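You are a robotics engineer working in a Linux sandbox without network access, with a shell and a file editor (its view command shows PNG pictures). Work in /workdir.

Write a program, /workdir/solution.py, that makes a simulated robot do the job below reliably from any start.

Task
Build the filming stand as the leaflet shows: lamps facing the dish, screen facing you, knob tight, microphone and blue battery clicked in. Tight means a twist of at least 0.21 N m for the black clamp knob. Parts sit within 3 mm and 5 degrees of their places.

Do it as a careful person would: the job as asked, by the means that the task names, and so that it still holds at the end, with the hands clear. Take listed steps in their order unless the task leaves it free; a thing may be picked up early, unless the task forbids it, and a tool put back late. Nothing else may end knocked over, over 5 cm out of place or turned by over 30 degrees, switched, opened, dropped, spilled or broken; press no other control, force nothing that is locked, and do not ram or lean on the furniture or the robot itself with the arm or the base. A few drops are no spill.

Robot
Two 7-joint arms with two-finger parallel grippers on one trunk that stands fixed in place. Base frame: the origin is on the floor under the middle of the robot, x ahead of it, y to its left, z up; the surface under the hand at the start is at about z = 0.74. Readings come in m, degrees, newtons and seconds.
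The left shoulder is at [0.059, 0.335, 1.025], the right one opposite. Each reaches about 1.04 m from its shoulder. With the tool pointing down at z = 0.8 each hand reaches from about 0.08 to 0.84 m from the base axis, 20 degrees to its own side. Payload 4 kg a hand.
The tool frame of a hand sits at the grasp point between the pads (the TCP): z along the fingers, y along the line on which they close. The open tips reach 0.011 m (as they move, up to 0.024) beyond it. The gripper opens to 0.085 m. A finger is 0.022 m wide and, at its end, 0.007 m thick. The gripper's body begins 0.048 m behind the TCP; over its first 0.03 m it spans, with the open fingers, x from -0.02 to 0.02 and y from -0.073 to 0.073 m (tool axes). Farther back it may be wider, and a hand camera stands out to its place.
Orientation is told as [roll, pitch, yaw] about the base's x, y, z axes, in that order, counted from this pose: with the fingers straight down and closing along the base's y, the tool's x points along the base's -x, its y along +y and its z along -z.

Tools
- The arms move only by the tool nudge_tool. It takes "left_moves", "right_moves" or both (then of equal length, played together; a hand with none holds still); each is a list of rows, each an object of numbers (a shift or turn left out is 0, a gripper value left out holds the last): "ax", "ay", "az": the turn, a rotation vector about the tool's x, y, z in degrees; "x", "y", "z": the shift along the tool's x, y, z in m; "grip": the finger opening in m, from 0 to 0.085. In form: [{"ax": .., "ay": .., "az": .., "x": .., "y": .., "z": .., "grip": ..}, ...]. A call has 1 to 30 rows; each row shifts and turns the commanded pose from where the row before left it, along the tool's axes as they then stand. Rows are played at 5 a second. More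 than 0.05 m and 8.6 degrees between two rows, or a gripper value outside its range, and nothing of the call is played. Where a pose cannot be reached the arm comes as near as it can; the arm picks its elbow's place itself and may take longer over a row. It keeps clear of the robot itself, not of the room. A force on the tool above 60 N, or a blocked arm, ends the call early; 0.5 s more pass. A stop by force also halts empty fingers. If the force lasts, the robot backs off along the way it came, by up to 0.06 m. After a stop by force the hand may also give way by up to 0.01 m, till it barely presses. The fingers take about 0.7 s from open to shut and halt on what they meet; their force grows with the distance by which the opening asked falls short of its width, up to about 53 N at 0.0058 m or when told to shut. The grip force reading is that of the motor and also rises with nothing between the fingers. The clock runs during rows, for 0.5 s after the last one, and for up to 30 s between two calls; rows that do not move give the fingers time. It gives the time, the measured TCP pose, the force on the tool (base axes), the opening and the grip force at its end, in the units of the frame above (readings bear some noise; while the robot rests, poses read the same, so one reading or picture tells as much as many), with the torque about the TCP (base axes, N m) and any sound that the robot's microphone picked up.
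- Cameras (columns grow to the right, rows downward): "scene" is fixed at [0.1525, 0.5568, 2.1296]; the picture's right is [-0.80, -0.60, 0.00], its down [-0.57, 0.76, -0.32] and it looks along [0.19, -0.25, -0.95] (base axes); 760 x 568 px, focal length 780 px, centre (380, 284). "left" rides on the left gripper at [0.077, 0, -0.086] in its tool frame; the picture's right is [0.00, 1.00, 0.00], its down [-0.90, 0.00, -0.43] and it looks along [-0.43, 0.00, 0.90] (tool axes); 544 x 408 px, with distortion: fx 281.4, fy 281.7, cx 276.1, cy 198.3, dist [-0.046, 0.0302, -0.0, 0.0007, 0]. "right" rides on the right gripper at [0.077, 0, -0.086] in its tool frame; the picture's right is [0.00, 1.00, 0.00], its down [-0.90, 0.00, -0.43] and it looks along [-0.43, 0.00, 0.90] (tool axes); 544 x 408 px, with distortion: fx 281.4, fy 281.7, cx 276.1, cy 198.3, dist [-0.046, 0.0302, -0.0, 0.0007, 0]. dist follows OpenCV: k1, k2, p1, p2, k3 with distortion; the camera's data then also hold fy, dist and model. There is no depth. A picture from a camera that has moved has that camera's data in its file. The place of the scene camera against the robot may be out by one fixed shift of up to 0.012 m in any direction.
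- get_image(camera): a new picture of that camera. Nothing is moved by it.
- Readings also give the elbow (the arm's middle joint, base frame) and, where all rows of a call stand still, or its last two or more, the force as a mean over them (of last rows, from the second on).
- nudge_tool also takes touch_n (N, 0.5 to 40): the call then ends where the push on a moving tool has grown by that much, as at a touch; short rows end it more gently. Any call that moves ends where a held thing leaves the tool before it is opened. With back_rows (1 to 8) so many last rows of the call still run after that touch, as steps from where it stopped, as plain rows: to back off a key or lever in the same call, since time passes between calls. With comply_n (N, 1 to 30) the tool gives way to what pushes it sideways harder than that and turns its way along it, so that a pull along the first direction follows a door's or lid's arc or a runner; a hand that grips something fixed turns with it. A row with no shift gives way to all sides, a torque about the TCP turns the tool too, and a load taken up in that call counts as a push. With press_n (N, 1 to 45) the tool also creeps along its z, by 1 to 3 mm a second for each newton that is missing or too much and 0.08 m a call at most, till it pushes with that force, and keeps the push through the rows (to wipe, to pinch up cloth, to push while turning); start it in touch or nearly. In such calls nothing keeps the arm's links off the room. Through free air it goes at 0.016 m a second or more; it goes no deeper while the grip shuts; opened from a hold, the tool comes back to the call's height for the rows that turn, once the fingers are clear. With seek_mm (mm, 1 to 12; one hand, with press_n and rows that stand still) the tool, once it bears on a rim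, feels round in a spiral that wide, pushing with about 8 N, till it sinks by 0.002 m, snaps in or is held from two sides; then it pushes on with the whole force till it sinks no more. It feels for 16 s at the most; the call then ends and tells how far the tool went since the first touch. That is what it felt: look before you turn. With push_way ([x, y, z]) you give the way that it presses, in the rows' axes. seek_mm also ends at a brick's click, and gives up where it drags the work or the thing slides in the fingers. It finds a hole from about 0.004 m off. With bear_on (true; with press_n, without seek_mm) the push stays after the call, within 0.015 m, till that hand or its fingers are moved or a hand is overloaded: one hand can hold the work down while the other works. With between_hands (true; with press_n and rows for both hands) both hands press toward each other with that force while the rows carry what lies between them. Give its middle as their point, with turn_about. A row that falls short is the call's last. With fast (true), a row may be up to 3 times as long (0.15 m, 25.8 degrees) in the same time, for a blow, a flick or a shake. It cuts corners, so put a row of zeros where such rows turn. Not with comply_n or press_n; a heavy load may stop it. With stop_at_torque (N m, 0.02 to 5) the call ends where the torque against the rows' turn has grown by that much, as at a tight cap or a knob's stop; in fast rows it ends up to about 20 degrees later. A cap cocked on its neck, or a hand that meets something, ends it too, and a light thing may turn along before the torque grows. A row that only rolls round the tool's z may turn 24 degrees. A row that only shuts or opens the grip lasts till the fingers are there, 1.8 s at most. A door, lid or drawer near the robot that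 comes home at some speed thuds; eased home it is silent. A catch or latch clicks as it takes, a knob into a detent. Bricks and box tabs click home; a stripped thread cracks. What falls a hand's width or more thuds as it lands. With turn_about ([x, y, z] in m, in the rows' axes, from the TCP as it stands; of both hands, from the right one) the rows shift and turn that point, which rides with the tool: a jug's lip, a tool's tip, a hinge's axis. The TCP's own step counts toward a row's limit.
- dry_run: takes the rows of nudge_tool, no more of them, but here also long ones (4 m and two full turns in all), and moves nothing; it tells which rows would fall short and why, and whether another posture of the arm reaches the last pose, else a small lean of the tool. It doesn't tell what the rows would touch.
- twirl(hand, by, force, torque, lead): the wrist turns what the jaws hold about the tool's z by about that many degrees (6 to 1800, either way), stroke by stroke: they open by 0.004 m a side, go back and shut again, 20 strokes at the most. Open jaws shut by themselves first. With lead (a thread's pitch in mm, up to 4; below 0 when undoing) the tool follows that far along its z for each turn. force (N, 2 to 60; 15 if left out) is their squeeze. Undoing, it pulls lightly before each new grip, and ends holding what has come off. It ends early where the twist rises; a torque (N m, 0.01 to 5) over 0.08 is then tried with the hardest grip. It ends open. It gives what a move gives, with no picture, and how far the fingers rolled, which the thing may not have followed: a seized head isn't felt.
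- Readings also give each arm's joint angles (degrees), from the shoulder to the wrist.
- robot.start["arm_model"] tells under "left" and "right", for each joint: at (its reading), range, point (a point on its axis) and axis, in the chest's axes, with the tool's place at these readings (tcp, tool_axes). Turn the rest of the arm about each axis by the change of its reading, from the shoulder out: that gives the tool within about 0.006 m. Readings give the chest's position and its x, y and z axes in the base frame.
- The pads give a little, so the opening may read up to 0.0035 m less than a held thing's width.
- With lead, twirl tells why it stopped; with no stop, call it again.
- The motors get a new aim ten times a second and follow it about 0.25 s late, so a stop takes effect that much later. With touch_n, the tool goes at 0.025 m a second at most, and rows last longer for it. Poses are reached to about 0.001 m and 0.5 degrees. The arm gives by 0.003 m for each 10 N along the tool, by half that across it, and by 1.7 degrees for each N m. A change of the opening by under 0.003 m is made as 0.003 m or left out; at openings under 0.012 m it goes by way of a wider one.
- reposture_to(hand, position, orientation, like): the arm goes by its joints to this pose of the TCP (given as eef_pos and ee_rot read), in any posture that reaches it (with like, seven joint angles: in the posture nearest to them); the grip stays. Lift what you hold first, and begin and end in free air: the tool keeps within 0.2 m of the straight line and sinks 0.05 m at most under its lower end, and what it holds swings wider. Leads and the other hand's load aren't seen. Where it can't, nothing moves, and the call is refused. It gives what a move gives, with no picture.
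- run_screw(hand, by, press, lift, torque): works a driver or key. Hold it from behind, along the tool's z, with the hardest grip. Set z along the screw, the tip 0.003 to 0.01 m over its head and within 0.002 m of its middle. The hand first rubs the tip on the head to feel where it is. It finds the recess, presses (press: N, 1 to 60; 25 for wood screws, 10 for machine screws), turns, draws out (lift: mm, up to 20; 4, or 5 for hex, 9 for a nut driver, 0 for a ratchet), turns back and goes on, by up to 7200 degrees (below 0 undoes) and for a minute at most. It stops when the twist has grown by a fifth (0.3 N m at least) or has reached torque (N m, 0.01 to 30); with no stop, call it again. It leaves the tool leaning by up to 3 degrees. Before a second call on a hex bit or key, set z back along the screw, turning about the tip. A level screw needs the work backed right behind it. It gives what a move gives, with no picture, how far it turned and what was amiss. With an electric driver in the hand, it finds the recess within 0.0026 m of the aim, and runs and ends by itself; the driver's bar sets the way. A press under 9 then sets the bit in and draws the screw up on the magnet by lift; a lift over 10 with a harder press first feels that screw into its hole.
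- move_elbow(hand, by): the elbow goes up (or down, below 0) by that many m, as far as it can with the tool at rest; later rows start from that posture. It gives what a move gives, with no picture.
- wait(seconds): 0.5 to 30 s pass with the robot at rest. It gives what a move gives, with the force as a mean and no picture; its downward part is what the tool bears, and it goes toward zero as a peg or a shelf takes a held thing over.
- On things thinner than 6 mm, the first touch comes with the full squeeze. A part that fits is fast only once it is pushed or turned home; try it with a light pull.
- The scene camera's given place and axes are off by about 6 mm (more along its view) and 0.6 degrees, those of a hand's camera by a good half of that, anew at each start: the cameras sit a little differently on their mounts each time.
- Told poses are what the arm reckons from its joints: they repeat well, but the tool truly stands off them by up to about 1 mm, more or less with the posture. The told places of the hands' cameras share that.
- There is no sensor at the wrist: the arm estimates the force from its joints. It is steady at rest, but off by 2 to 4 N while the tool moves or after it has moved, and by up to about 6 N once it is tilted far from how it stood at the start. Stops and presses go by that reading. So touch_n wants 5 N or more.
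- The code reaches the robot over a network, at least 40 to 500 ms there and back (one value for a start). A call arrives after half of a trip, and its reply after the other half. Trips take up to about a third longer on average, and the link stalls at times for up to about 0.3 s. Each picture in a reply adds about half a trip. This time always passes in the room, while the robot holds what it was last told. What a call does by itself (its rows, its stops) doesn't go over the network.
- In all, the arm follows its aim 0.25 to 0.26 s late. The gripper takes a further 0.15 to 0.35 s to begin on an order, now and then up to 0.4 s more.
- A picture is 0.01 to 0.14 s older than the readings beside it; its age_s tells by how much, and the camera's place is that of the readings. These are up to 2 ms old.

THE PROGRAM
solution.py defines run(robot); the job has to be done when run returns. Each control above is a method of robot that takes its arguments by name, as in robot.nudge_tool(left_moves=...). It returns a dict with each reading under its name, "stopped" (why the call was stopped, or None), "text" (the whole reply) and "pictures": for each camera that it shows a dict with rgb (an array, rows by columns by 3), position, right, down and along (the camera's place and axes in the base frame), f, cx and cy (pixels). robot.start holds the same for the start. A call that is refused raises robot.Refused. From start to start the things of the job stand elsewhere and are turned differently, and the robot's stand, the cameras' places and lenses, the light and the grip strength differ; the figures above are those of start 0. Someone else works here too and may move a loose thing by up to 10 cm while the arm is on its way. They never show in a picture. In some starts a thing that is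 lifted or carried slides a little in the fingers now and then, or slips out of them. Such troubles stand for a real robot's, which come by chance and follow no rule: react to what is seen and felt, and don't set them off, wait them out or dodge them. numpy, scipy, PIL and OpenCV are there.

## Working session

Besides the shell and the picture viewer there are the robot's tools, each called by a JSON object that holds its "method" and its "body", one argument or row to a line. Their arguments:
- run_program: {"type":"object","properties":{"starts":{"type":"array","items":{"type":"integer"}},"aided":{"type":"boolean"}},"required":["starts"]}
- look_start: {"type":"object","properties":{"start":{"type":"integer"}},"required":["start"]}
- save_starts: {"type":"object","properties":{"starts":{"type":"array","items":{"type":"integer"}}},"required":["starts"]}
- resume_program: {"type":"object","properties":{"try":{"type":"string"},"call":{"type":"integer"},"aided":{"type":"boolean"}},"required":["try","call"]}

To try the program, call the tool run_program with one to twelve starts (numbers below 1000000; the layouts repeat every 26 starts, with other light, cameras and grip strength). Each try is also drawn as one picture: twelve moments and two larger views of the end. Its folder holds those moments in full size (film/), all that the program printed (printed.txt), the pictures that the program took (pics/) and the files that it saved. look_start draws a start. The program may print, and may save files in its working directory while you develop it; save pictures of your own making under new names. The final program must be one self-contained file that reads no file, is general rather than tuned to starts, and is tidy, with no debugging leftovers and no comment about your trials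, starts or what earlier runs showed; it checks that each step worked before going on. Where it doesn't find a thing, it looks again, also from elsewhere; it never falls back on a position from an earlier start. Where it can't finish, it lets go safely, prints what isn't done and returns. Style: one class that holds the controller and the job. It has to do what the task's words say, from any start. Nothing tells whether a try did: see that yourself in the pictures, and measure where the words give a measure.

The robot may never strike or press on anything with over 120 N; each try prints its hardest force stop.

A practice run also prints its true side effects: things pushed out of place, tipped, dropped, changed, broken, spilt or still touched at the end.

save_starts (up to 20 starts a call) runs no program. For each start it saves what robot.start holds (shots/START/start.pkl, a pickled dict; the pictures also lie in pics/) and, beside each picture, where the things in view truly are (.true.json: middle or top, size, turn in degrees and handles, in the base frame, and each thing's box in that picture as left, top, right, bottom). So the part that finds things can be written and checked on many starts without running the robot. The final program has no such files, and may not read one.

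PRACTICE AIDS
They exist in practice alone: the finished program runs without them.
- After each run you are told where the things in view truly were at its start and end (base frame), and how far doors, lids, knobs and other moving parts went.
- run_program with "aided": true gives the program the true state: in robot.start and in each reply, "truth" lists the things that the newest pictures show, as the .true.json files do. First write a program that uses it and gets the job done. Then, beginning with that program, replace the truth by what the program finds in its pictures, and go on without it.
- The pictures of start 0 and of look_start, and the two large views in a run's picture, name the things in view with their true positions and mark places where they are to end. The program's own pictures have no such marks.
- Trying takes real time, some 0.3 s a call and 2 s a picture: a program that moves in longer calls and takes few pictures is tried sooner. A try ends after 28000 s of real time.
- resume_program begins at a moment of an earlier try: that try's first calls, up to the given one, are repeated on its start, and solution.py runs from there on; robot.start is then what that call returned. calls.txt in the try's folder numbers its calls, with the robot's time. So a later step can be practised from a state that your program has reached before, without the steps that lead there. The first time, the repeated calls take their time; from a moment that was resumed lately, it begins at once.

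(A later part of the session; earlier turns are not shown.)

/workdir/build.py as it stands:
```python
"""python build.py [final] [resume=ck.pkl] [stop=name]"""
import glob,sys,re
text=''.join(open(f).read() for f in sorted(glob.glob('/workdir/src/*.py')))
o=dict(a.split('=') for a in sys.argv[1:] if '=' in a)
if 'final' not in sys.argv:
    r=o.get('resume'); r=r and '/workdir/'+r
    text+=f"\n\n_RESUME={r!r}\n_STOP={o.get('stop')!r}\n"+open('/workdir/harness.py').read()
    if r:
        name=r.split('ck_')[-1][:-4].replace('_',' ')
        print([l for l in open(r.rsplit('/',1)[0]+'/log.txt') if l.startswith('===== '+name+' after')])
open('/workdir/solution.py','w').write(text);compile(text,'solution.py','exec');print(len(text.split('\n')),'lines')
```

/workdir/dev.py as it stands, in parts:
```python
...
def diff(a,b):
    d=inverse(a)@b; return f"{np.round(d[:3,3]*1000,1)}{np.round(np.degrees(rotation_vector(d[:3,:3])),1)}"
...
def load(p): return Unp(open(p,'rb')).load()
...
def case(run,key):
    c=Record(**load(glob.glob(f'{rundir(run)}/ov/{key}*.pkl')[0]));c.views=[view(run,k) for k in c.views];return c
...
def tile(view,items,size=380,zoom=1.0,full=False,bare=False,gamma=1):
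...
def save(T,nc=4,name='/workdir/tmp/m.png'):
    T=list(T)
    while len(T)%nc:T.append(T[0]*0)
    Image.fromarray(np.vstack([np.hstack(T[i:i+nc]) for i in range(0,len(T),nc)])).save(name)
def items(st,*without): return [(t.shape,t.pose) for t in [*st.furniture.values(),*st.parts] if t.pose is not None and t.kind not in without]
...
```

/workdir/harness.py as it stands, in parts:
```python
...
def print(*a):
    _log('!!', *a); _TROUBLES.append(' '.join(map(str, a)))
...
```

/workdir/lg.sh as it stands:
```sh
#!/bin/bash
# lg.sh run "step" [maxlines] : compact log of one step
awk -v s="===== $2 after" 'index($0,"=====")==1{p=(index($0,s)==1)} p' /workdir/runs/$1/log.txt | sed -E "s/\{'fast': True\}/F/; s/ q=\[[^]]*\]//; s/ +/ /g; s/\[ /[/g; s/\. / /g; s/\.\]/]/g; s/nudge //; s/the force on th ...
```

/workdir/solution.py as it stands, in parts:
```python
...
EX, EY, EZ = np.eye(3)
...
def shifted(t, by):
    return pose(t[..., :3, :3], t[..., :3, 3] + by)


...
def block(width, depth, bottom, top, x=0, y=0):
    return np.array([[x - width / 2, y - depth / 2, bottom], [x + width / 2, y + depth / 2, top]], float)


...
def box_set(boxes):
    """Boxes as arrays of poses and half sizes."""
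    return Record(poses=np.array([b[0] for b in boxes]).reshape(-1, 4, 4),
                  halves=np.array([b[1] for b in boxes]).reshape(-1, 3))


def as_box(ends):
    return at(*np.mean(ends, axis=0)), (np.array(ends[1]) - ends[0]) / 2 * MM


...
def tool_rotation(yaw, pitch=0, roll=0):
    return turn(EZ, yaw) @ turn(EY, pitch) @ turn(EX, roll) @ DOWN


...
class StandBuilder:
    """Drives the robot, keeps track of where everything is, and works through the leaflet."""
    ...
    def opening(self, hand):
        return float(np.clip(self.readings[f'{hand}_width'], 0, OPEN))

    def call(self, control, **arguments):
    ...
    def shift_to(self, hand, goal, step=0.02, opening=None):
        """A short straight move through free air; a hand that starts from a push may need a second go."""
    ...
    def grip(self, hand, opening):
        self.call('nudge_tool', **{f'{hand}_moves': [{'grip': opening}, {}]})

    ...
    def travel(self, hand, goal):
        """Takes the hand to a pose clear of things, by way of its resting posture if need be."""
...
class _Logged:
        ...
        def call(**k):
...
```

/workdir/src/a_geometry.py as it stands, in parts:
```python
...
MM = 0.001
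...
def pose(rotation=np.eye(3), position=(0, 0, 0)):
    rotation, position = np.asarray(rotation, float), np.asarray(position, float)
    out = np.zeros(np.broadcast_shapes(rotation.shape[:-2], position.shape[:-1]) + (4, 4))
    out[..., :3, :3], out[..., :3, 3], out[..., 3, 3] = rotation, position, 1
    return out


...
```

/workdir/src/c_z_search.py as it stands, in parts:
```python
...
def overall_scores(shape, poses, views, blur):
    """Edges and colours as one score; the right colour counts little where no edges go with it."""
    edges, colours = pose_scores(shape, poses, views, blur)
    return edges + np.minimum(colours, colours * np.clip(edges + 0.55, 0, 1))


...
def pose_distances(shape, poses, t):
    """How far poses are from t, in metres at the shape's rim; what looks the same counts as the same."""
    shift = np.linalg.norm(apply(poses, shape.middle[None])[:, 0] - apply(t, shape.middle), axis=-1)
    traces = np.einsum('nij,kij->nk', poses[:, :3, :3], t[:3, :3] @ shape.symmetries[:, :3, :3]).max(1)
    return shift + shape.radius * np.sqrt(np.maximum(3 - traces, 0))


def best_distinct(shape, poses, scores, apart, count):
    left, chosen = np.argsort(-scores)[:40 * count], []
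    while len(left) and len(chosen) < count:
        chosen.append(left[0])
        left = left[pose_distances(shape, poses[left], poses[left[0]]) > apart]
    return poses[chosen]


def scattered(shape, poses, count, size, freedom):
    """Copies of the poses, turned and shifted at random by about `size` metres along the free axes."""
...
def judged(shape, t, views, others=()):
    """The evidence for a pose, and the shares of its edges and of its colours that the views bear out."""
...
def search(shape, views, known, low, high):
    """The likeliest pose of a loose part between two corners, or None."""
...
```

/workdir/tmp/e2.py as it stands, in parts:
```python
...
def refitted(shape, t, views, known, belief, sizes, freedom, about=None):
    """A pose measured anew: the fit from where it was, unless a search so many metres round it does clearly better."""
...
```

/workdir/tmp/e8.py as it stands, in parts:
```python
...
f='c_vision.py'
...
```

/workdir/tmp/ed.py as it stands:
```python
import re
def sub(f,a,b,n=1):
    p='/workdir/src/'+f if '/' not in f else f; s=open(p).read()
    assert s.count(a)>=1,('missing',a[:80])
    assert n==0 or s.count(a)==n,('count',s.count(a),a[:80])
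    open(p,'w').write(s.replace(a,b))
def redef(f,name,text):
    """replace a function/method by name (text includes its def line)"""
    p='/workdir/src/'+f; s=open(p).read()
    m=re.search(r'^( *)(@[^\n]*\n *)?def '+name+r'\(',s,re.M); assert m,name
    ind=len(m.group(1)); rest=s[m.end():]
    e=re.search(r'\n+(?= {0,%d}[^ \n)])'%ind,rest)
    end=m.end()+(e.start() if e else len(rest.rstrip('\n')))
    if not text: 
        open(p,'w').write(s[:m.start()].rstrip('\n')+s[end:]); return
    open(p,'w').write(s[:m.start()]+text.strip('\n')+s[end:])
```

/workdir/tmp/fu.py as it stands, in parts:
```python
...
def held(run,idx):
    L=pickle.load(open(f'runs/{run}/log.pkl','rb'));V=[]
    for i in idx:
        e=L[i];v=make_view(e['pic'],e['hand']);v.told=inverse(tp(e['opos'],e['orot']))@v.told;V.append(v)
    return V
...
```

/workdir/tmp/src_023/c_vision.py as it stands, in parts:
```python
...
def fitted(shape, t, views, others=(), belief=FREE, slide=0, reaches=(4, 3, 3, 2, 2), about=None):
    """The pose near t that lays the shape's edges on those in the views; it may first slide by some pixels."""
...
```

```bash
cd /workdir && cat > tmp/heldshow.py <<'EOF'
from dev import *
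T=[]
for a in sys.argv[1:]:
    r,k=a.split(':');r=r.replace('_','_start');c=case(r,k);belief,size,freedom,about=c.args
    near = judged(c.shape, fitted(c.shape, c.t, c.views, c.known, belief, 3, about=about), c.views, c.known)
    far = refitted(c.shape,c.t,c.views,c.known,belief,(0.004,0.008,0.016),freedom,about)
    print(a,'near',diff(c.t,near.pose),round(near.edges,2),'far',diff(c.t,far.pose),round(far.edges,2))
    for v in (c.views*2)[:2]:
        T+=[tile(v,[(c.shape,x.pose)],size=240,zoom=0.8) for x in (near,far)]
save(T,4)
EOF
python tmp/heldshow.py 017_101:0261_049 017_82:0205_046 017_80:0205_053 023_109:0212_056 023_109:0672_226
```

```text
017_101:0261_049 near [ 0.   0.  -1.5][0.5 0.  0. ] 0.33 far [-0.2 22.  -0. ][15.4  0.1  0.1] 0.58
017_82:0205_046 near [-0.4  0.   0. ][-0.1  0.1  0. ] 0.41 far [4.3 0.2 2.8][  0.1 -10.   -0. ] 0.6
017_80:0205_053 near [ 1.2 -0.2 -0.4][-0.1 -0.9  0. ] 0.35 far [ 1.2 -0.2 -0.4][-0.1 -0.9  0. ] 0.35
023_109:0212_056 near [-0.   0.2  0.2][0.2 0.  0.1] 0.19 far [ 0.2 50.8 -9.9][57.7  0.   0.1] 0.43
023_109:0672_226 near [ 0.1 -0.1 -0.1][ 0.  -0.   0.1] 0.5 far [ 0.  10.7  1. ][18.2  0.   0.1] 0.63
```

View /workdir/tmp/m.png

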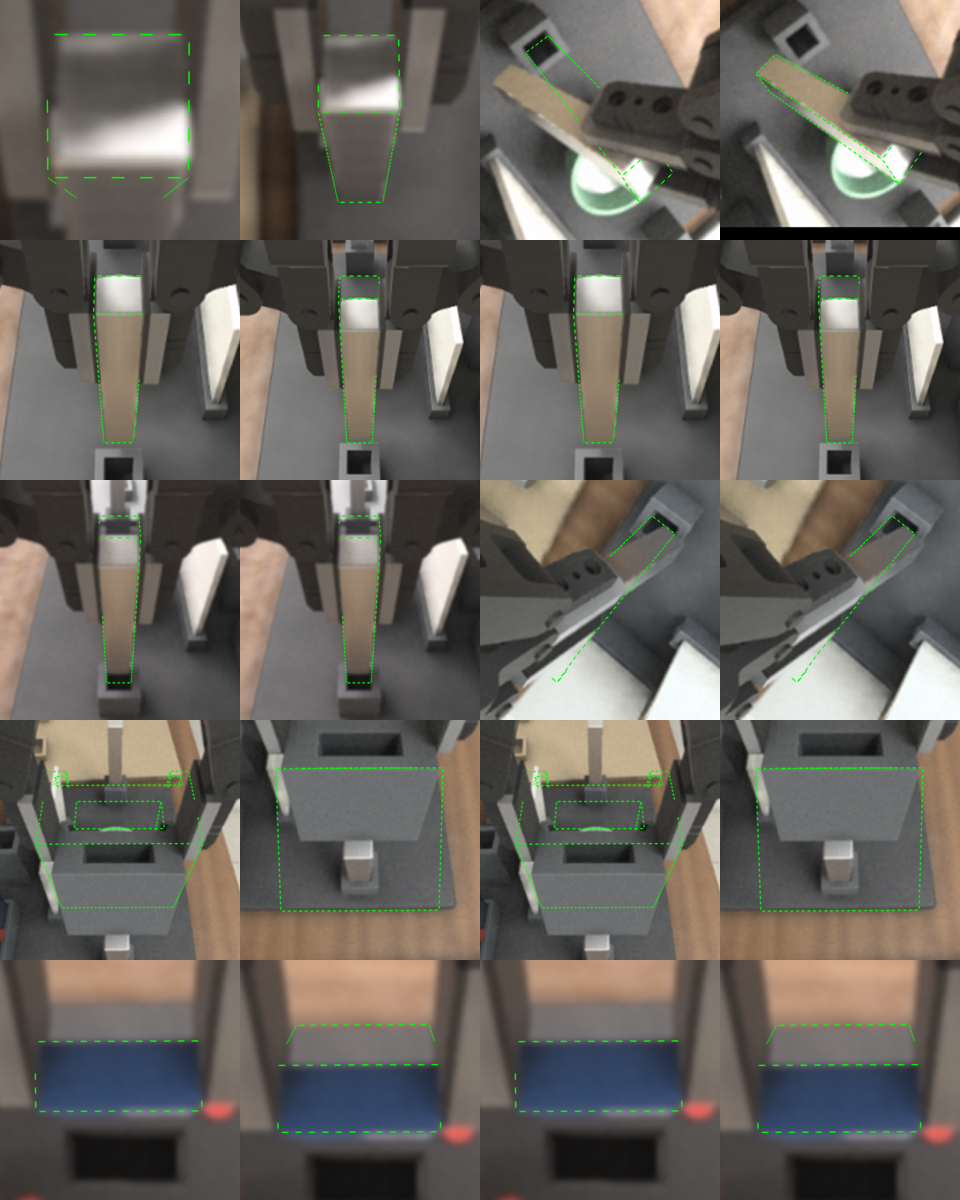

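```bash
cd /workdir && cat > tmp/e3.py <<'EOF'
from ed import *
redef('c_z_search.py','narrowed','''
def narrowed(shape, poses, views, size, freedom, count=3, apart=None):
    """The few best poses that a search with ever smaller steps reaches from the given ones."""
    for keep in (30, 22, 16, 12, 8, 6, count):
        scores = overall_scores(shape, poses, views, 0.6 * size)
        best = best_distinct(shape, poses, scores, apart or 0.3 * shape.radius, keep)
        poses, size = scattered(shape, best, 400 // keep, size, freedom), max(0.68 * size, 0.7 * MM)
    return best
''')
redef('c_z_search.py','refitted','''
def refitted(shape, t, views, known, belief, sizes, freedom, about=None):
    """A pose measured anew: the fit from where it was, unless a search so many metres round it does clearly better."""
    def result(start, slide=0):
        found = judged(shape, fitted(shape, start, views, known, belief, slide, about=about), views, known)
        found.moved = pose_distances(shape, found.pose[None], t)[0]
        return found

    near = result(t, 3)
    starts = [narrowed(shape, scattered(shape, t[None], 900, size, freedom), views, 0.5 * size, freedom, len(sizes), size) for size in sizes]
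    better = [far for far in map(result, np.concatenate(starts))
              if far.evidence > near.evidence + 0.15 * abs(near.evidence) + 5
              and far.edges > near.edges + min(8 * far.moved, 0.17) and far.colours > near.colours - 0.15]
    return max(better, key=lambda found: found.evidence * found.edges, default=near)
''')
EOF
cd tmp && python e3.py && cd .. && cat > tmp/heldstat.py <<'EOF'
from dev import *
from multiprocessing import Pool
def one(f):
    r=f.split('/')[1];k=os.path.basename(f)[:8]
    if len(load(f)['views'])<2: return
    c=case(r,k);belief,size,freedom,about=c.args
    near = judged(c.shape, fitted(c.shape, c.t, c.views, c.known, belief, 3, about=about), c.views, c.known)
    t0=time.time();fars = [refitted(c.shape,c.t,c.views,c.known,belief,(0.003,0.007,0.014),freedom,about) for _ in range(3)];t0=time.time()-t0
    d=lambda x:pose_distances(c.shape,x.pose[None],c.t)[0]*1000
    spread=max(pose_distances(c.shape,np.array([x.pose for x in fars]),y.pose).max() for y in fars)*1000
    return r,k,f.split('_')[-1][:-4],spread,[(d(x),x.due,x.edges,x.colours,x.evidence,diff(c.t,x.pose)) for x in (near,*fars)],t0/3
if __name__=='__main__':
    fs=sorted(f for p in sys.argv[1:] for f in glob.glob(f'runs/{p}*/ov/*see_held*.pkl'))
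    R=[x for x in Pool(2).map(one,fs) if x];pickle.dump(R,open('tmp/held.pkl','wb'));print(len(R),np.mean([r[-1] for r in R]))
    for r,k,kind,n,x,_ in R:
        if max(a[0] for a in x)>6 or n>3: print(r[:3],r[9:],k,kind[:8],f'{n:.0f}',' | '.join(f'd={a[0]:.0f} {a[1]:.0f} e={a[2]:.2f}' for a in x))
    import collections
    E=collections.defaultdict(list)
    for r,k,kind,n,x,_ in R: E[kind].append(x[1][2])
    for k,v in E.items(): print(k,len(v),np.percentile(v,[0,10,50]).round(2))
EOF
time python tmp/heldstat.py 017 023
```

```text
306 0.343716442714849
017 101 0261_049 stalk 0 d=2 275 e=0.33 | d=23 519 e=0.63 | d=23 531 e=0.63 | d=23 537 e=0.63
017 80 0192_048 stalk 0 d=0 323 e=0.37 | d=12 347 e=0.63 | d=12 346 e=0.63 | d=12 345 e=0.63
017 80 0205_053 stalk 0 d=1 331 e=0.35 | d=12 394 e=0.60 | d=12 394 e=0.59 | d=12 394 e=0.60
017 80 0219_058 stalk 1 d=1 320 e=0.40 | d=13 385 e=0.60 | d=12 386 e=0.59 | d=12 382 e=0.61
017 82 0351_111 yellowba 1 d=1 323 e=0.60 | d=8 367 e=0.72 | d=7 366 e=0.72 | d=8 367 e=0.72
017 90 0074_006 card 0 d=5 756 e=0.52 | d=10 785 e=0.72 | d=10 785 e=0.72 | d=10 785 e=0.72
017 90 0330_116 yellowba 0 d=3 340 e=0.53 | d=10 347 e=0.70 | d=10 347 e=0.70 | d=10 347 e=0.70
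023 105 0390_116 yellowba 0 d=1 478 e=0.49 | d=13 280 e=0.70 | d=13 280 e=0.70 | d=13 280 e=0.70
023 109 0149_033 powerban 0 d=2 652 e=0.34 | d=10 584 e=0.65 | d=10 593 e=0.65 | d=10 584 e=0.65
023 109 0219_060 head 0 d=1 1125 e=0.13 | d=26 1007 e=0.51 | d=26 1007 e=0.51 | d=26 1006 e=0.51
023 109 0349_115 diffuser 0 d=2 302 e=0.40 | d=7 297 e=0.63 | d=7 300 e=0.62 | d=7 296 e=0.63
023 109 0467_160 boom 0 d=2 3475 e=0.28 | d=28 3143 e=0.54 | d=28 3140 e=0.56 | d=28 3144 e=0.57
023 112 0412_139 boom 0 d=2 2406 e=0.35 | d=11 2431 e=0.68 | d=11 2428 e=0.68 | d=11 2429 e=0.68
023 126 0592_188 windshie 2 d=1 274 e=0.30 | d=8 267 e=0.49 | d=8 269 e=0.47 | d=8 271 e=0.48
card 17 [0.52 0.6  0.69]
dish 17 [0.53 0.61 0.67]
monitor 17 [0.51 0.52 0.57]
powerbank 20 [0.42 0.48 0.56]
stalk 35 [0.53 0.55 0.64]
head 37 [0.43 0.49 0.61]
diffuser 30 [0.49 0.61 0.68]
yellowbattery 36 [0.49 0.53 0.6 ]
column 16 [0.52 0.55 0.6 ]
boom 16 [0.43 0.48 0.57]
knob 15 [0.47 0.58 0.64]
microphone 18 [0.46 0.52 0.62]
camera 15 [0.47 0.49 0.56]
windshield 6 [0.41 0.42 0.49]
bluebattery 11 [0.5  0.51 0.66]
real	3m13.094s
user	6m18.001s
sys	0m3.956s
```

```bash
cd /workdir && sed -i 's/(0.004,0.008,0.016)/(0.003,0.007,0.014)/; s/size=240/size=200/' tmp/heldshow.py && python tmp/heldshow.py 023_105:0390_116 017_82:0351_111 023_109:0349_115 023_126:0592_188
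```

```text
023_105:0390_116 near [0.1 0.  0.2][-1.  -0.   0.1] 0.49 far [  0.  -10.8   2.3][-20.9   0.1   0. ] 0.7
017_82:0351_111 near [ 0.   0.4 -0.3][ 0.5 -0.1 -0.1] 0.6 far [-0.1  1.7 -4.1][ 8.2  0.1 -0.1] 0.72
023_109:0349_115 near [-0.6 -0.2 -1.8][-0.2  0.3 -0. ] 0.4 far [-0.6 -0.  -6.6][0.  0.3 0.1] 0.64
023_126:0592_188 near [-0.6  0.   0.9][-0.   0.5 -0. ] 0.3 far [-3.1 -0.   1.4][-0.  11.7  0. ] 0.48
```

View /workdir/tmp/m.png

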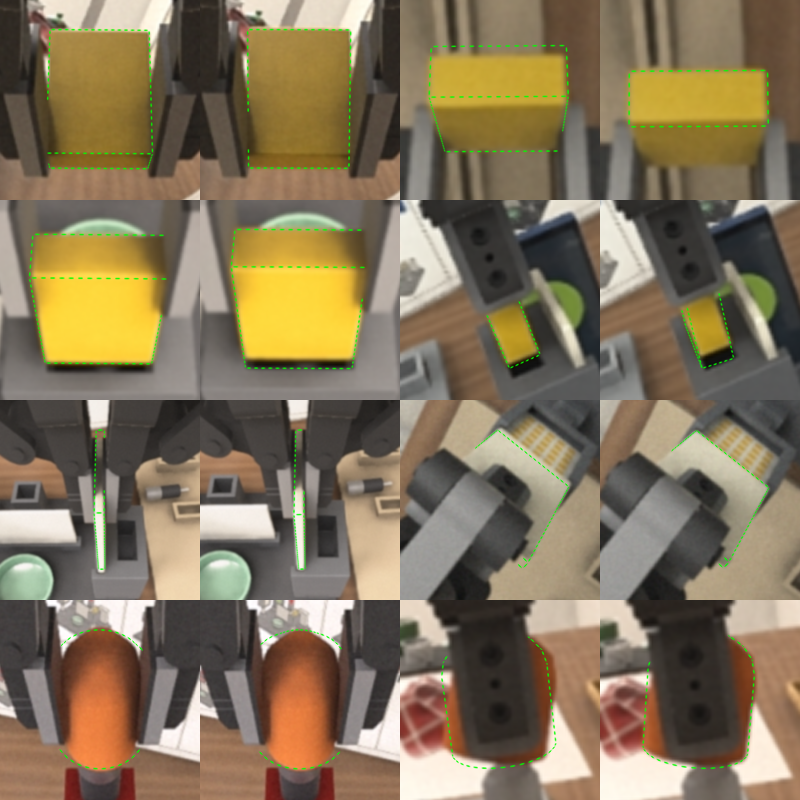

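```bash
cd /workdir && cat > tmp/wt.py <<'EOF'
import re,glob,numpy as np,collections
D=collections.defaultdict(list)
for f in sorted(glob.glob('runs/0[123]*/log.txt')):
    L=open(f).read().split('\n')
    for i,l in enumerate(L):
        m=re.search(r'> reach_round (\w+) ([a-z ]+)@',l)
        if m and m.group(2)!='base':
            C=[x for x in L[i:i+25] if re.search(r'#\d+ t=',x)]
            k=next((j for j,x in enumerate(C) if 'touch_n' in x),None)
            if k is None or k+2>=len(C) or k<1: continue
            F=lambda x:float(re.search(r'F=\[([^\]]*)\]',x).group(1).split()[2]); g=float(re.search(r'g=(\S+)',C[k+2]).group(1))
            if g>3 and 'nudge' in C[k+2]: D[m.group(2)].append((F(C[k-1]),F(C[k]),F(C[k+1]),F(C[k+2]),f))
for k,v in D.items():
    a=np.array([x[:4] for x in v]);print(k,len(a),'min',a.min(0),'max',a.max(0),'diff',(a[:,3]-a[:,0]).min().round(1),v[np.argmin(a[:,3])][4])
EOF
python tmp/wt.py
```

```text
card 22 min [-2.  -0.3 -0.2 -1.7] max [2.7 3.2 3.2 1.9] diff -2.5 runs/016_start56/log.txt
dish 21 min [-2.  -1.1 -0.7 -2. ] max [2.  3.  5.  2.1] diff -3.3 runs/016_start73/log.txt
monitor 21 min [-1.5 -0.9 -0.7 -2.9] max [2.5 3.3 3.4 0. ] diff -4.2 runs/017_start103/log.txt
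power bank 21 min [-1.7 -0.6 -0.5 -2.5] max [3.  3.5 3.7 0.5] diff -3.3 runs/016_start55/log.txt
stalk 41 min [-2.  -0.7 -0.7 -3. ] max [2.6 5.1 5.1 1.8] diff -2.6 runs/023_start109/log.txt
head 39 min [-2.4 -2.5 -1.9 -3.2] max [1.9 4.2 3.5 0.6] diff -4.2 runs/023_start112/log.txt
diffuser 36 min [-3.7 -2.4 -2.2 -4. ] max [2.2 3.  3.3 1.9] diff -2.7 runs/017_start90/log.txt
yellow battery 43 min [-1.5 -2.8 -2.5 -3.4] max [2.8 3.5 6.1 1.6] diff -3.1 runs/017_start90/log.txt
column 19 min [-1.7 -0.6 -1.1 -3.2] max [2.3 4.  4.  1. ] diff -4.7 runs/016_start73/log.txt
boom 19 min [-0.8 -0.9 -0.7 -3.9] max [ 3.7  3.7  4.1 -0.3] diff -5.2 runs/023_start112/log.txt
knob 19 min [-1.3 -1.4 -1.3 -2.2] max [1.9 3.4 3.3 0.6] diff -2.8 runs/017_start99/log.txt
microphone 20 min [-3.4 -2.  -1.8 -2.9] max [3.4 3.5 4.8 2.1] diff -1.8 runs/017_start93/log.txt
camera 14 min [-1.5 -1.3 -1.1 -3.4] max [3.1 3.9 3.8 1.9] diff -3.6 runs/023_start112/log.txt
windshield 10 min [-1.  -1.4 -0.6 -1.8] max [3.2 3.4 9.6 2.3] diff -2.2 runs/023_start111/log.txt
blue battery 11 min [-3.5 -1.9 -2.  -3.5] max [1.8 5.2 4.9 1.5] diff -2.3 runs/023_start112/log.txt
```

```bash
cd /workdir && W=200 ./lg.sh 023_start126 'windshield' 60 | grep -v "see_stand\|plan_transfer (" | cut -c1-190
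```

```text
===== windshield after call 466 real=1047
> plan_transfer windshield@[547.8 -232.1 750 ][0 0 -8.7]
< plan_transfer cpu=1.2 plan(cost=1.2 right grasp([4.4 0 29.3][180 15 0] w=32 c=0.7) second=None)
> reach_round right windshield@[547.8 -232.1 750 ][0 0 -2.5] grasp([4.4 0 29.3][180 15 0] w=32 c=0.7)
 #467 r n=10 F p=[553.3 -233.2 809.6] r=[0 -15 177] F=[-1.2 0.5 1 ] w=85.1 g=0 
 ~ 0468_172_reach_round_windshield d=[0.5 0.1 0 ][0 0 0] due=232 e=0.72 c=0.75
 #469 r n=3 p=[551.3 -231.3 809.3] r=[0 -15 178] F=[0.8 1 0.9] w=54.0 g=0 
 #470 r n=8 {t8} p=[551.7 -233.1 779.3] r=[0 -15 178] F=[0.1 0.3 1.4] w=54.0 g=0 
#471 r n=2 p=[551.8 -233.1 779.7] r=[0 -15 178] F=[0 0.2 1.5] w=25.8 g=6 
#472 r n=4 p=[552.2 -232.9 809.3] r=[0 -15 178] F=[0.1 0.5 1.1] w=22.0 g=0 STOP stopped in row 4 (right hand): the held thing left the tool; the commanded pose is now the measured one 
!! windshield: the windshield slipped out of the right hand
> free_hand left
> free_hand right
 #473 r n=4 p=[551.9 -233 859.3] r=[0 -15 178] F=[0.7 0.9 0.8] w=22.0 g=0 
#474 r n=10 F p=[410.3 -450.5 1070.4] r=[0 0 -90] F=[0.3 0.4 0.1] w=22.0 g=0 
> find_again windshield@[547.7 -232.7 779.6][0.1 0.1 -2.5]
 #475 r n=2 p=[410.3 -450.5 1070.3] r=[0 0 -90] F=[0.1 0.2 0.1] w=85.1 g=0 
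 #476 r n=7 F p=[547.4 -158 962.9] r=[0 -25 -90] F=[-1.3 0.2 0.4] w=85.1 g=0 
 #477 move_ r n=0 {'by': 0.3} p=[547.5 -158.4 963.1] r=[0 -25 -90] F=[0.6 1.2 1.2] w=85.1 g=0 right hand out of reach, approached as far as the arm can: row 1
 #479 r n=5 F p=[474.1 -191.7 958.7] r=[12 -25 -60] F=[1.1 -1.3 1.6] w=85.1 g=0 
 #481 r n=20 F p=[489.3 -293 959.5] r=[12 -25 15] F=[1.4 0.7 0 ] w=85.1 g=0 
 #483 r n=6 F p=[570.1 -314.5 958.7] r=[12 -25 75] F=[-1.1 0.5 0 ] w=85.1 g=0 
 > find_in windshield@[547.7 -232.7 779.6][0.1 0.1 -2.5] [4] [0.35 0.43] [0.75 0.03]
 < find_in cpu=0.5 found([547.5 -232.3 750 ][0 0 22.9] due=468 e=0.77 c=0.88 lead=0.56)
> plan_transfer windshield@[547.5 -232.3 750 ][0 0 22.9]
< plan_transfer cpu=0.9 plan(cost=2.1 right grasp([9.2 0 28 ][180 15 0] w=32 c=1.0) second=None)
> reach_round right windshield@[547.5 -232.3 750 ][0 0 -31.7] grasp([9.2 0 28 ][180 15 0] w=32 c=1.0)
 #485 r n=7 F p=[555.3 -236.5 807.9] r=[0 -15 149] F=[0.1 0.5 1 ] w=85.1 g=0 
 ~ 0486_173_reach_round_windshield d=[0.1 0.3 0 ][0 0 0.1] due=232 e=0.74 c=0.82
 #487 r n=3 p=[555.9 -237.8 808.2] r=[0 -15 148] F=[0.4 0.7 0.8] w=48.3 g=0 
 #488 r n=8 {t8} p=[554.9 -237.2 777.8] r=[0 -15 148] F=[0.8 0.5 1.3] w=48.3 g=0 
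#489 r n=2 p=[555.5 -237.3 778.1] r=[0 -15 148] F=[0.9 0.6 1.8] w=19.4 g=34 
#490 r n=4 p=[554.7 -236.8 807.7] r=[0 -15 148] F=[-1.2 0.2 0.4] w=24.3 g=0 
!! windshield: the windshield slipped out of the right hand
> free_hand left
> free_hand right
 #491 r n=4 p=[555.7 -236.6 822 ] r=[0 -15 148] F=[-1 0.5 1.2] w=21.7 g=0 STOP stopped in row 1 (right hand): the held thing left the tool; the commanded pose is now the measured one 
!! the right hand did not arrive: stopped in row 1 (right hand): the held thing left the tool; the commanded pose is now the measured one
> find_base_again
 #492 r n=12 F p=[409.3 -451 1070.2] r=[0 0 -90] F=[0.2 0.3 0.5] w=21.7 g=0 
 #493 move_ r n=0 {'by': 0.3} p=[409.4 -451.1 1070.1] r=[0 0 -90] F=[0.3 0.8 1.3] w=21.7 g=0 right hand out of reach, approached as far as the arm can: row 1
 #494 l n=8 F p=[527.8 229.8 951.4] r=[12 35 90] F=[0.2 0.5 2.4] w=85.1 g=0 
 #496 l n=3 F p=[527.7 171 984.2] r=[12 20 90] F=[0.4 0.5 1.9] w=85.1 g=0 
 #498 l n=7 F p=[481.6 9.9 995.5] r=[-12 -10 150] F=[0.9 0.3 0 ] w=85.1 g=0 
 ~ 0499_174_find_base_again_base d=[0 0 0][0 0 0] due=2867 e=0.50 c=0.82
 ~ 0499_175_find_base_again_base d=[0 0 0][0 0 0] due=2862 e=0.50 c=0.82
> find_again windshield@[546.5 -231.8 779.6][0.2 0.1 -31.9]
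 #500 l n=11 F p=[407 609.2 1070.8] r=[0 0 90] F=[-1.4 0.6 1.7] w=85.1 g=0 
 #501 r n=2 p=[409.5 -451.1 1069.9] r=[0 0 -90] F=[-1.3 0.9 0.7] w=85.1 g=0 
 #502 r n=7 F p=[524.3 -150.6 960 ] r=[12 -25 -105] F=[0.4 0.1 1.7] w=85.1 g=0 
 #504 r n=5 F p=[473.4 -190.4 958.7] r=[12 -25 -60] F=[0.4 0.2 0.1] w=85.1 g=0 
 #506 r n=21 F p=[480 -319.2 946 ] r=[25 -25 0] F=[0.1 1.9 -1.2] w=85.1 g=0 
 #508 r n=7 F p=[570.1 -313.1 959 ] r=[12 -25 75] F=[0.2 0.9 0.2] w=85.1 g=0 
 > find_in windshield@[546.5 -231.8 779.6][0.2 0.1 -31.9] [4] [0.35 0.43] [0.75 0.03]
 < find_in cpu=0.5 found([547.3 -232.6 750 ][0 0 10.5] due=471 e=0.76 c=0.88 lead=0.60)
> plan_transfer windshield@[547.3 -232.6 750 ][0 0 10.5]
< plan_transfer cpu=0.9 plan(cost=2.8 right grasp([4.4 0 29.3][180 -15 180] w=32 c=0.7) second=None)
> reach_round right windshield@[547.3 -232.6 750 ][0 0 -24.9] grasp([4.4 0 29.3][180 -15 180] w=32 c=0.7)
 #510 r n=18 F p=[551.2 -234.6 808.9] r=[0 15 -25] F=[0.2 0.4 0.8] w=85.1 g=0 
 #511 move_ r n=0 {'by': 0.3} p=[551.2 -234.8 809.3] r=[0 15 -25] F=[0.4 0.5 1.6] w=85.1 g=0 right hand out of reach, approached as far as the arm can: row 1
```

```bash
cd /workdir && cat > tmp/ws.py <<'EOF'
import re,glob,sys
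for f in sorted(glob.glob('runs/0*/log.txt')):
    if f[5:8]<sys.argv[1]: continue
    L=open(f).read().split('\n')
    for i,l in enumerate(L):
        m=re.search(r'> reach_round (\w+) windshield@\[[^\]]*\](\[[^\]]*\]) grasp\((.*) w=(\d+)',l)
        if m:
            C=[]
            for x in L[i:i+60]:
                if '!!' in x or '=====' in x: break
                if re.search(r'#\d+ t=\d+ \w+ '+m.group(1)[0],x): C.append(x)
            k=next((j for j,y in enumerate(C) if 'touch_n' in y),0)
            print(f[5:8],f[14:-8],re.sub(r'\s+',' ',m.group(3)),m.group(4),' '.join(re.search(r'w=(\S+) g=(\S+)',y).expand(r'\1/\2') for y in C[k+1:k+7]),x[3:][-35:] if '!!' in x else '')
EOF
python tmp/ws.py 000
```

```text
017 101 [-4.4 0. 29.3][180. -15. 0.] 32 18.3/45 48.4/0  did not get hold of the windshield
017 101 [-4.4 0. 29.3][180. -15. 0.] 32 18.8/45 48.4/0  did not get hold of the windshield
017 101 [-5.4 0. 33.1][180. -15. 0.] 32 18.3/45 48.1/0  did not get hold of the windshield
017 101 [-9.2 0. 28. ][180. -15. 0.] 32 18.0/45 48.1/0  did not get hold of the windshield
017 101 [ -0. -10.2 31.8][-180. 15. -90.] 32 18.8/45 48.4/0  did not get hold of the windshield
017 101 [-8. 0. 26.9][180. 30. 180.] 32 18.8/44 48.4/0  did not get hold of the windshield
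017 101 [-8. 0. 26.9][180. 30. 180.] 32 18.0/45 48.1/0  did not get hold of the windshield
017 78 [ 0. 8. 26.9][-180. -30. -90.] 32 18.7/49 48.3/0  did not get hold of the windshield
017 78 [ 0. 8. 26.9][-180. -30. -90.] 32 18.4/49 47.9/0  did not get hold of the windshield
017 78 [ 4.4 0. 29.3][180. -15. 180.] 32 18.4/48 47.9/0  did not get hold of the windshield
017 78 [ 0. 8. 26.9][-180. -30. -90.] 32 18.4/49 47.9/0  did not get hold of the windshield
017 78 [ 0. 8. 26.9][-180. -30. -90.] 32 18.4/49 47.9/0  did not get hold of the windshield
017 78 [ 0. 4.4 29.3][180. 15. 90.] 32 18.4/49 47.9/0  did not get hold of the windshield
017 78 [-8. 0. 26.9][180. -30. 0.] 32 18.0/49 47.9/0  did not get hold of the windshield
017 82 [-0. 0. 24.7][180. 0. 180.] 32 18.5/47 48.4/0  did not get hold of the windshield
017 82 [-0. 0. 24.7][180. 0. 0.] 32 17.9/46 48.0/0  did not get hold of the windshield
017 82 [-0. 0. 24.7][180. 0. 180.] 32 17.9/46 48.0/0  did not get hold of the windshield
017 82 [-0. 0. 24.7][180. 0. 180.] 32 17.9/46 47.6/0  did not get hold of the windshield
017 82 [-0. 0. 24.7][180. 0. 180.] 32 17.9/46 47.6/0  did not get hold of the windshield
017 82 [-0. 0. 24.7][180. 0. 0.] 32 17.9/46 47.6/0  did not get hold of the windshield
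017 82 [-0. 0. 24.7][180. 0. 180.] 32 17.5/45 47.6/0  did not get hold of the windshield
017 88 [-0. 0. 24.7][180. 0. 180.] 32 18.7/41 48.8/0  did not get hold of the windshield
017 88 [-0. 0. 24.7][180. 0. 180.] 32 17.6/49 47.5/0  did not get hold of the windshield
017 88 [-0. 0. 24.7][180. 0. 180.] 32 18.0/49 48.0/0  did not get hold of the windshield
017 88 [-0. 0. 24.7][180. 0. 180.] 32 18.0/49 47.5/0  did not get hold of the windshield
017 88 [-0. 0. 24.7][180. 0. 180.] 32 18.0/48 47.5/0  did not get hold of the windshield
017 88 [-0. 0. 29.7][180. 0. 180.] 32 18.5/48 48.4/0  did not get hold of the windshield
017 88 [-0. 0. 29.7][180. 0. 180.] 32 18.5/48 48.0/0  did not get hold of the windshield
017 90 [11.5 0. 25.4][180. 60. 0.] 32 18.0/40 48.0/0  did not get hold of the windshield
017 90 [11.5 0. 25.4][180. -60. 180.] 32 18.0/53 48.8/0  did not get hold of the windshield
017 90 [-15.9 0. 3. ][180. -90. 0.] 32 17.3/52 48.4/0  did not get hold of the windshield
017 90 [-11.5 0. 0.6][ 0. -60. 180.] 32 18.4/52 48.0/0  did not get hold of the windshield
017 90 [ 0. 20.2 3. ][90. 90. 0.] 32 17.5/52 48.4/0  did not get hold of the windshield
017 90 [-11.5 0. 0.6][ 0. 60. 0.] 32 18.0/48 48.0/0  did not get hold of the windshield
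017 90 [11.5 0. 25.4][180. 60. 0.] 32 17.5/52 48.4/0  did not get hold of the windshield
017 93 [-4.4 0. 29.3][180. -15. 0.] 32 18.4/42 48.0/0  did not get hold of the windshield
017 93 [-0. -4.4 29.3][-180. 15. -90.] 32 18.7/42 48.8/0  did not get hold of the windshield
017 93 [-0. -4.4 29.3][180. -15. 90.] 32 18.4/42 48.0/0  did not get hold of the windshield
017 93 [ 4.4 0. 29.3][180. 15. 0.] 32 18.4/37 48.4/0  did not get hold of the windshield
017 93 [-4.4 0. 29.3][180. -15. 0.] 32 18.4/42 48.0/0  did not get hold of the windshield
017 93 [ 4.4 0. 29.3][180. 15. 0.] 32 18.0/42 48.0/0  did not get hold of the windshield
017 93 [ 4.4 0. 29.3][180. 15. 0.] 32 18.7/42 48.4/0  did not get hold of the windshield
017 99 [ -0. -16.2 22.2][180. -45. 90.] 32  ld: the windshield is not as it was
017 99 [-16.2 0. 22.2][180. 45. 180.] 32 54.2/0 17.0/57 48.4/0  did not get hold of the windshield
017 99 [-20.2 0. 8. ][-0. 90. 0.] 32 17.0/56 48.0/0  did not get hold of the windshield
017 99 [-11.5 0. 0.6][ 0. 60. 0.] 32 18.0/57 48.7/0  did not get hold of the windshield
017 99 [-20.2 0. 8. ][180. -90. 0.] 32 17.7/57 48.0/0  did not get hold of the windshield
017 99 [-11.5 0. 0.6][ 0. -60. 180.] 32 18.0/57 47.7/0  did not get hold of the windshield
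017 99 [-16.2 0. 22.2][180. -45. 0.] 32  ld: the windshield is not as it was
019 82 [-0. 0. 24.7][180. 0. 180.] 32  
020 82 [-0. 0. 24.7][180. 0. 180.] 32 27.2/2 47.6/0  did not get hold of the windshield
020 82 [-0. 0. 24.7][180. 0. 180.] 32 26.8/3 48.4/0  did not get hold of the windshield
020 82 [-0. 0. 24.7][180. 0. 180.] 32 26.8/3 48.4/0  did not get hold of the windshield
020 82 [-0. -0. 24.7][180. 0. 90.] 32 26.8/3 26.8/3 26.8/2 hield slipped out of the right hand
021 82 [-0. 0. 24.7][180. 0. 180.] 32 24.1/6 24.1/7 24.1/7 24.1/7 24.1/7 24.1/8 
023 109 [-4.4 0. 29.3][180. 15. 180.] 32 28.9/0 48.5/0  did not get hold of the windshield
023 109 [ 0. 4.4 29.3][-180. -15. -90.] 32 20.7/34 23.2/12 manded pose is now the measured one
023 109 [ 4.4 0. 29.3][180. -15. 180.] 32 23.9/8 23.9/8 23.9/8 23.9/9 23.9/8 23.9/9 
023 111 [ 4.4 0. 29.3][180. -15. 180.] 32 24.0/6 24.0/6 24.0/6 24.0/6 24.0/6 24.0/7 
023 112 [-4.4 0. 29.3][180. -15. 0.] 32 24.5/6 24.5/6 24.5/7 24.5/6 24.5/6 24.5/7 
023 122 [ 4.4 0. 29.3][180. -15. 180.] 32 24.4/8 24.4/7 24.4/7 24.4/8 24.4/7 24.4/8 
023 124 [-4.4 0. 29.3][180. 15. 180.] 32 24.4/7 24.4/7 24.4/7 24.4/7 24.4/7 24.4/7 
023 126 [ 4.4 0. 29.3][180. 15. 0.] 32 25.8/6 22.0/0 hield slipped out of the right hand
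023 126 [ 9.2 0. 28. ][180. 15. 0.] 32 19.4/34 24.3/0 hield slipped out of the right hand
023 126 [ 4.4 0. 29.3][180. -15. 180.] 32 22.8/30 31.9/0 hield slipped out of the right hand
023 126 [ 4.4 0. 29.3][180. -15. 180.] 32 22.4/12 22.4/0 shield slipped out of the left hand
023 126 [-0. -0.5 30.5][-180. -15. -90.] 32 28.5/20 23.6/5 22.4/0 hield slipped out of the right hand
023 126 [-4.4 0. 29.3][180. 15. 180.] 32 23.9/9 23.9/9 23.9/9 23.9/8 23.9/9 23.9/8 
```

```bash
cd /workdir && python build.py final >/dev/null && cat >> solution.py <<'EOF'

def run(robot):
    b = StandBuilder(robot); b.unseen = box_set([as_box(block(900, 2000, 0, 800, 700))]); h = 'right'
    def rd(): return f"{b.readings['clock']:.1f}:{b.opening(h)*1000:.1f}/{b.readings[h+'_grasp_force']:.0f}"
    tool = pose(tool_rotation(-90), (0.5475, -0.2323, 0.7747))
    b.travel(h, shifted(tool, 0.08 * EZ))
    for rows in ([0.022], [0.022], [0.034, 0.030, 0.026, 0.022], [0.028, 0.022], [0.028, 0.025, 0.022, 0.019], [0.020], [0.018], [0.016]):
        b.grip(h, 0.054); b.shift_to(h, tool); out = [rd()]
        b.call('nudge_tool', right_moves=[{'grip': g} for g in rows]); out.append(rd())
        for k in range(5):
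            b.call('wait', seconds=0.5); out.append(rd())
        print(rows, *out)
    b.grip(h, 0.054); b.shift_to(h, shifted(tool, 0.1 * EZ))
EOF
```

```text
(no output)
```

{"method": "run_program", "body": {
  "starts": [126]
}}

```text
start 126: the program crashed; ended at 7 s after 4 calls; force stops 0; side effects: fr pane1 is still touched; picture: runs/034_start126/film.png
truly, at the start (base frame, m): camera stand base middle [0.474, 0.074, 0.772], turned 164.0 degrees; small tasting dish middle [0.345, 0.269, 0.763], turned -123.0 degrees; white reflector card middle [0.518, 0.465, 0.79], turned -90.0 degrees; blue monitor middle [0.518, 0.31, 0.807], turned -90.0 degrees; white power bank middle [0.598, 0.275, 0.792], turned -90.0 degrees; square column middle [0.598, 0.495, 0.843], turned -90.0 degrees; red boom middle [0.458, 0.357, 0.766], turned -176.0 degrees; small black camera middle [0.59, -0.377, 0.773], turned 140.0 degrees; orange windshield middle [0.548, -0.232, 0.768], turned -131.0 degrees; lamp stalk middle [0.598, 0.41, 0.795], turned -90.0 degrees; grey lamp head middle [0.342, -0.116, 0.775], turned -46.0 degrees; yellow lamp battery middle [0.638, -0.122, 0.77], turned -165.0 degrees; lamp diffuser middle [0.593, -0.13, 0.781], turned -90.0 degrees; lamp stalk middle [0.598, 0.35, 0.795], turned -90.0 degrees; grey lamp head middle [0.366, -0.384, 0.775], turned 42.0 degrees; yellow lamp battery middle [0.472, -0.171, 0.77], turned -116.0 degrees
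truly, at the end (base frame, m): camera stand base middle [0.474, 0.074, 0.772], turned 164.0 degrees; small tasting dish middle [0.345, 0.269, 0.763], turned -123.0 degrees; white reflector card middle [0.518, 0.465, 0.79], turned -90.0 degrees; blue monitor middle [0.518, 0.31, 0.807], turned -90.0 degrees; white power bank middle [0.598, 0.275, 0.792], turned -90.0 degrees; square column middle [0.598, 0.495, 0.843], turned -90.0 degrees; red boom middle [0.458, 0.357, 0.766], turned -176.0 degrees; small black camera middle [0.59, -0.377, 0.773], turned 140.0 degrees; orange windshield middle [0.548, -0.232, 0.768], turned -131.0 degrees; lamp stalk middle [0.598, 0.41, 0.795], turned -90.0 degrees; grey lamp head middle [0.342, -0.116, 0.775], turned -46.0 degrees; yellow lamp battery middle [0.638, -0.122, 0.77], turned -165.0 degrees; lamp diffuser middle [0.593, -0.13, 0.781], turned -90.0 degrees; lamp stalk middle [0.598, 0.35, 0.795], turned -90.0 degrees; grey lamp head middle [0.366, -0.384, 0.775], turned 42.0 degrees; yellow lamp battery middle [0.472, -0.171, 0.77], turned -116.0 degrees
Traceback (most recent call last):
  File "solution.py", line 2741, in run
    b.grip(h, 0.054); b.shift_to(h, tool); out = [rd()]
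                      ~~~~~~~~~~^^^^^^^^^
  File "solution.py", line 1795, in shift_to
    raise RuntimeError(f'the {hand} hand did not arrive: {stopped or "it fell short"}')
RuntimeError: the right hand did not arrive: it fell short
```

```bash
cd /workdir && cat runs/034_start126/calls.txt | cut -c1-300; ls runs/034_start126/film
```

```text
1 2.2 s nudge_tool
2 3.8 s nudge_tool
3 5.5 s nudge_tool
4 6.5 s nudge_tool
00_0s.png
01_0s.png
02_0s.png
03_5s.png
04_5s.png
05_5s.png
06_5s.png
07_5s.png
08_5s.png
09_7s.png
10_7s.png
11_7s.png
```

View /workdir/runs/034_start126/film.png

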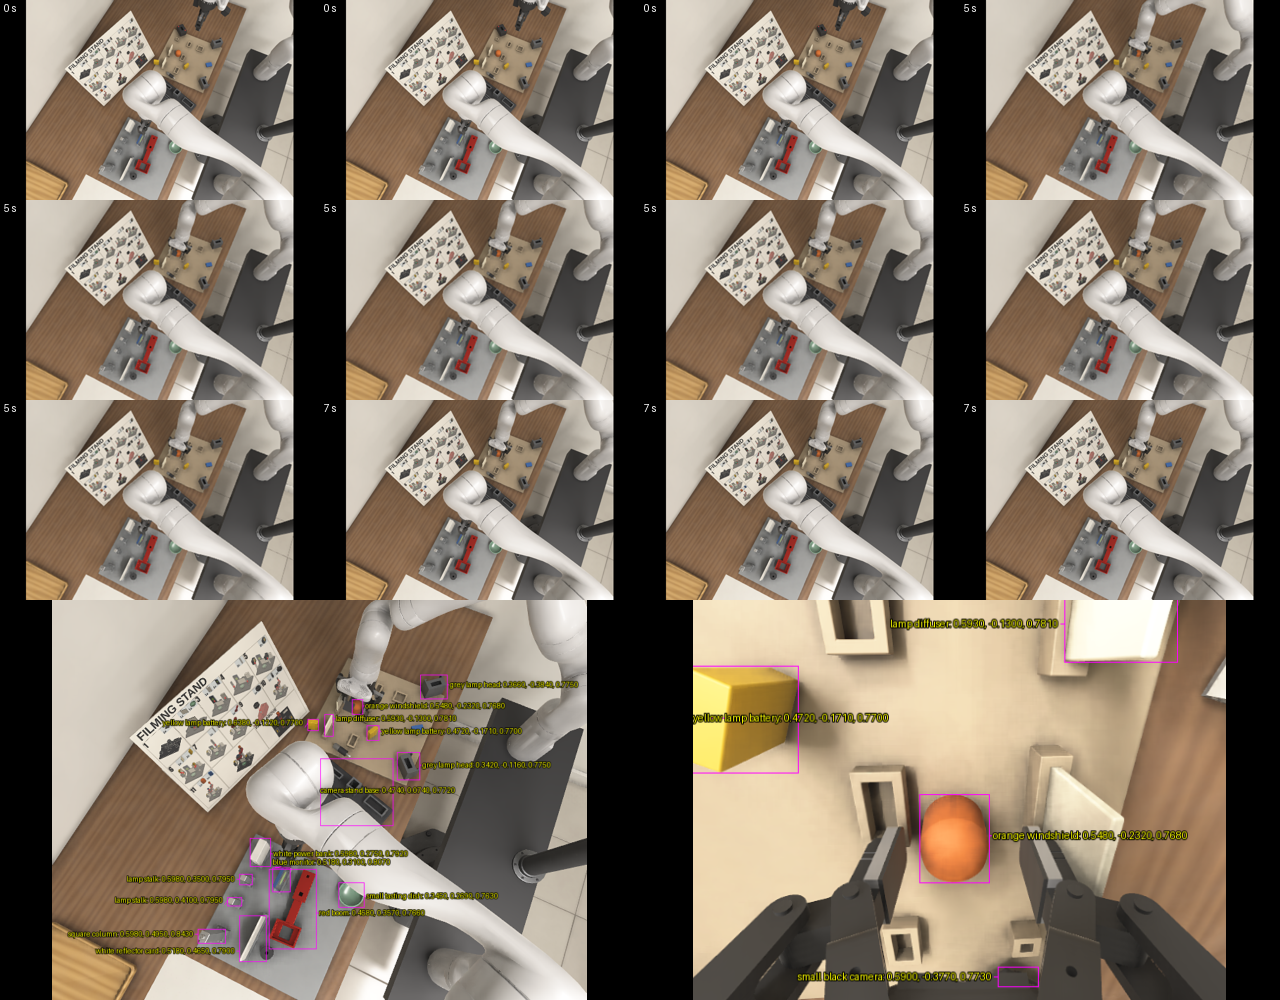

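```bash
cd /workdir && sed -i 's/tool = pose(tool_rotation(-90), (0.5475/tool = pose(tool_rotation(0), (0.5475/' solution.py
```

```text
(no output)
```

{"method": "run_program", "body": {
  "starts": [126]
}}

```text
start 126: the program ran to its end; ended at 90 s after 68 calls; force stops 0; side effects: none; picture: runs/035_start126/film.png
truly, at the start (base frame, m): camera stand base middle [0.474, 0.074, 0.772], turned 164.0 degrees; small tasting dish middle [0.345, 0.269, 0.763], turned -123.0 degrees; white reflector card middle [0.518, 0.465, 0.79], turned -90.0 degrees; blue monitor middle [0.518, 0.31, 0.807], turned -90.0 degrees; white power bank middle [0.598, 0.275, 0.792], turned -90.0 degrees; square column middle [0.598, 0.495, 0.843], turned -90.0 degrees; red boom middle [0.458, 0.357, 0.766], turned -176.0 degrees; small black camera middle [0.59, -0.377, 0.773], turned 140.0 degrees; orange windshield middle [0.548, -0.232, 0.768], turned -131.0 degrees; lamp stalk middle [0.598, 0.41, 0.795], turned -90.0 degrees; grey lamp head middle [0.342, -0.116, 0.775], turned -46.0 degrees; yellow lamp battery middle [0.638, -0.122, 0.77], turned -165.0 degrees; lamp diffuser middle [0.593, -0.13, 0.781], turned -90.0 degrees; lamp stalk middle [0.598, 0.35, 0.795], turned -90.0 degrees; grey lamp head middle [0.366, -0.384, 0.775], turned 42.0 degrees; yellow lamp battery middle [0.472, -0.171, 0.77], turned -116.0 degrees
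truly, at the end (base frame, m): camera stand base middle [0.474, 0.074, 0.772], turned 164.0 degrees; small tasting dish middle [0.345, 0.269, 0.763], turned -123.0 degrees; white reflector card middle [0.518, 0.465, 0.79], turned -90.0 degrees; blue monitor middle [0.518, 0.31, 0.807], turned -90.0 degrees; white power bank middle [0.598, 0.275, 0.792], turned -90.0 degrees; square column middle [0.598, 0.495, 0.843], turned -90.0 degrees; red boom middle [0.458, 0.357, 0.766], turned -176.0 degrees; small black camera middle [0.59, -0.377, 0.773], turned 140.0 degrees; orange windshield middle [0.548, -0.232, 0.768], turned -142.0 degrees; lamp stalk middle [0.598, 0.41, 0.795], turned -90.0 degrees; grey lamp head middle [0.342, -0.116, 0.775], turned -46.0 degrees; yellow lamp battery middle [0.638, -0.122, 0.77], turned -165.0 degrees; lamp diffuser middle [0.593, -0.13, 0.781], turned -90.0 degrees; lamp stalk middle [0.598, 0.35, 0.795], turned -90.0 degrees; grey lamp head middle [0.366, -0.384, 0.775], turned 42.0 degrees; yellow lamp battery middle [0.472, -0.171, 0.77], turned -116.0 degrees
[0.022] 7.1:54.3/0 8.7:19.8/37 9.8:25.8/5 10.9:19.8/32 12.0:22.4/13 13.2:25.8/17 14.3:26.2/3
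[0.022] 16.7:53.6/0 18.2:23.9/8 19.3:23.9/9 20.4:23.9/9 21.5:23.9/8 22.6:23.9/8 23.7:23.9/9
[0.034, 0.03, 0.026, 0.022] 26.3:54.3/0 28.8:23.2/10 29.9:23.2/10 31.1:23.2/10 32.1:23.2/10 33.2:23.2/10 34.4:23.2/10
[0.028, 0.022] 37.0:53.6/0 39.1:23.6/10 40.2:23.6/10 41.3:23.6/9 42.4:23.6/9 43.5:23.6/9 44.6:23.6/9
[0.028, 0.025, 0.022, 0.019] 47.2:54.0/0 49.9:21.3/15 51.0:21.3/15 52.1:21.3/15 53.2:21.3/15 54.3:21.3/15 55.4:21.3/16
[0.02] 58.1:54.7/0 60.4:22.0/12 61.5:22.0/13 62.6:22.0/13 63.7:22.0/13 64.8:22.0/13 65.9:22.0/13
[0.018] 68.5:54.3/0 70.8:20.9/19 72.0:20.9/18 73.1:20.9/17 74.2:20.9/17 75.3:20.9/18 76.4:20.9/18
[0.016] 79.0:54.0/0 80.9:19.8/27 82.0:19.8/26 83.1:19.8/26 84.2:19.8/26 85.3:19.8/26 86.5:19.8/26
```

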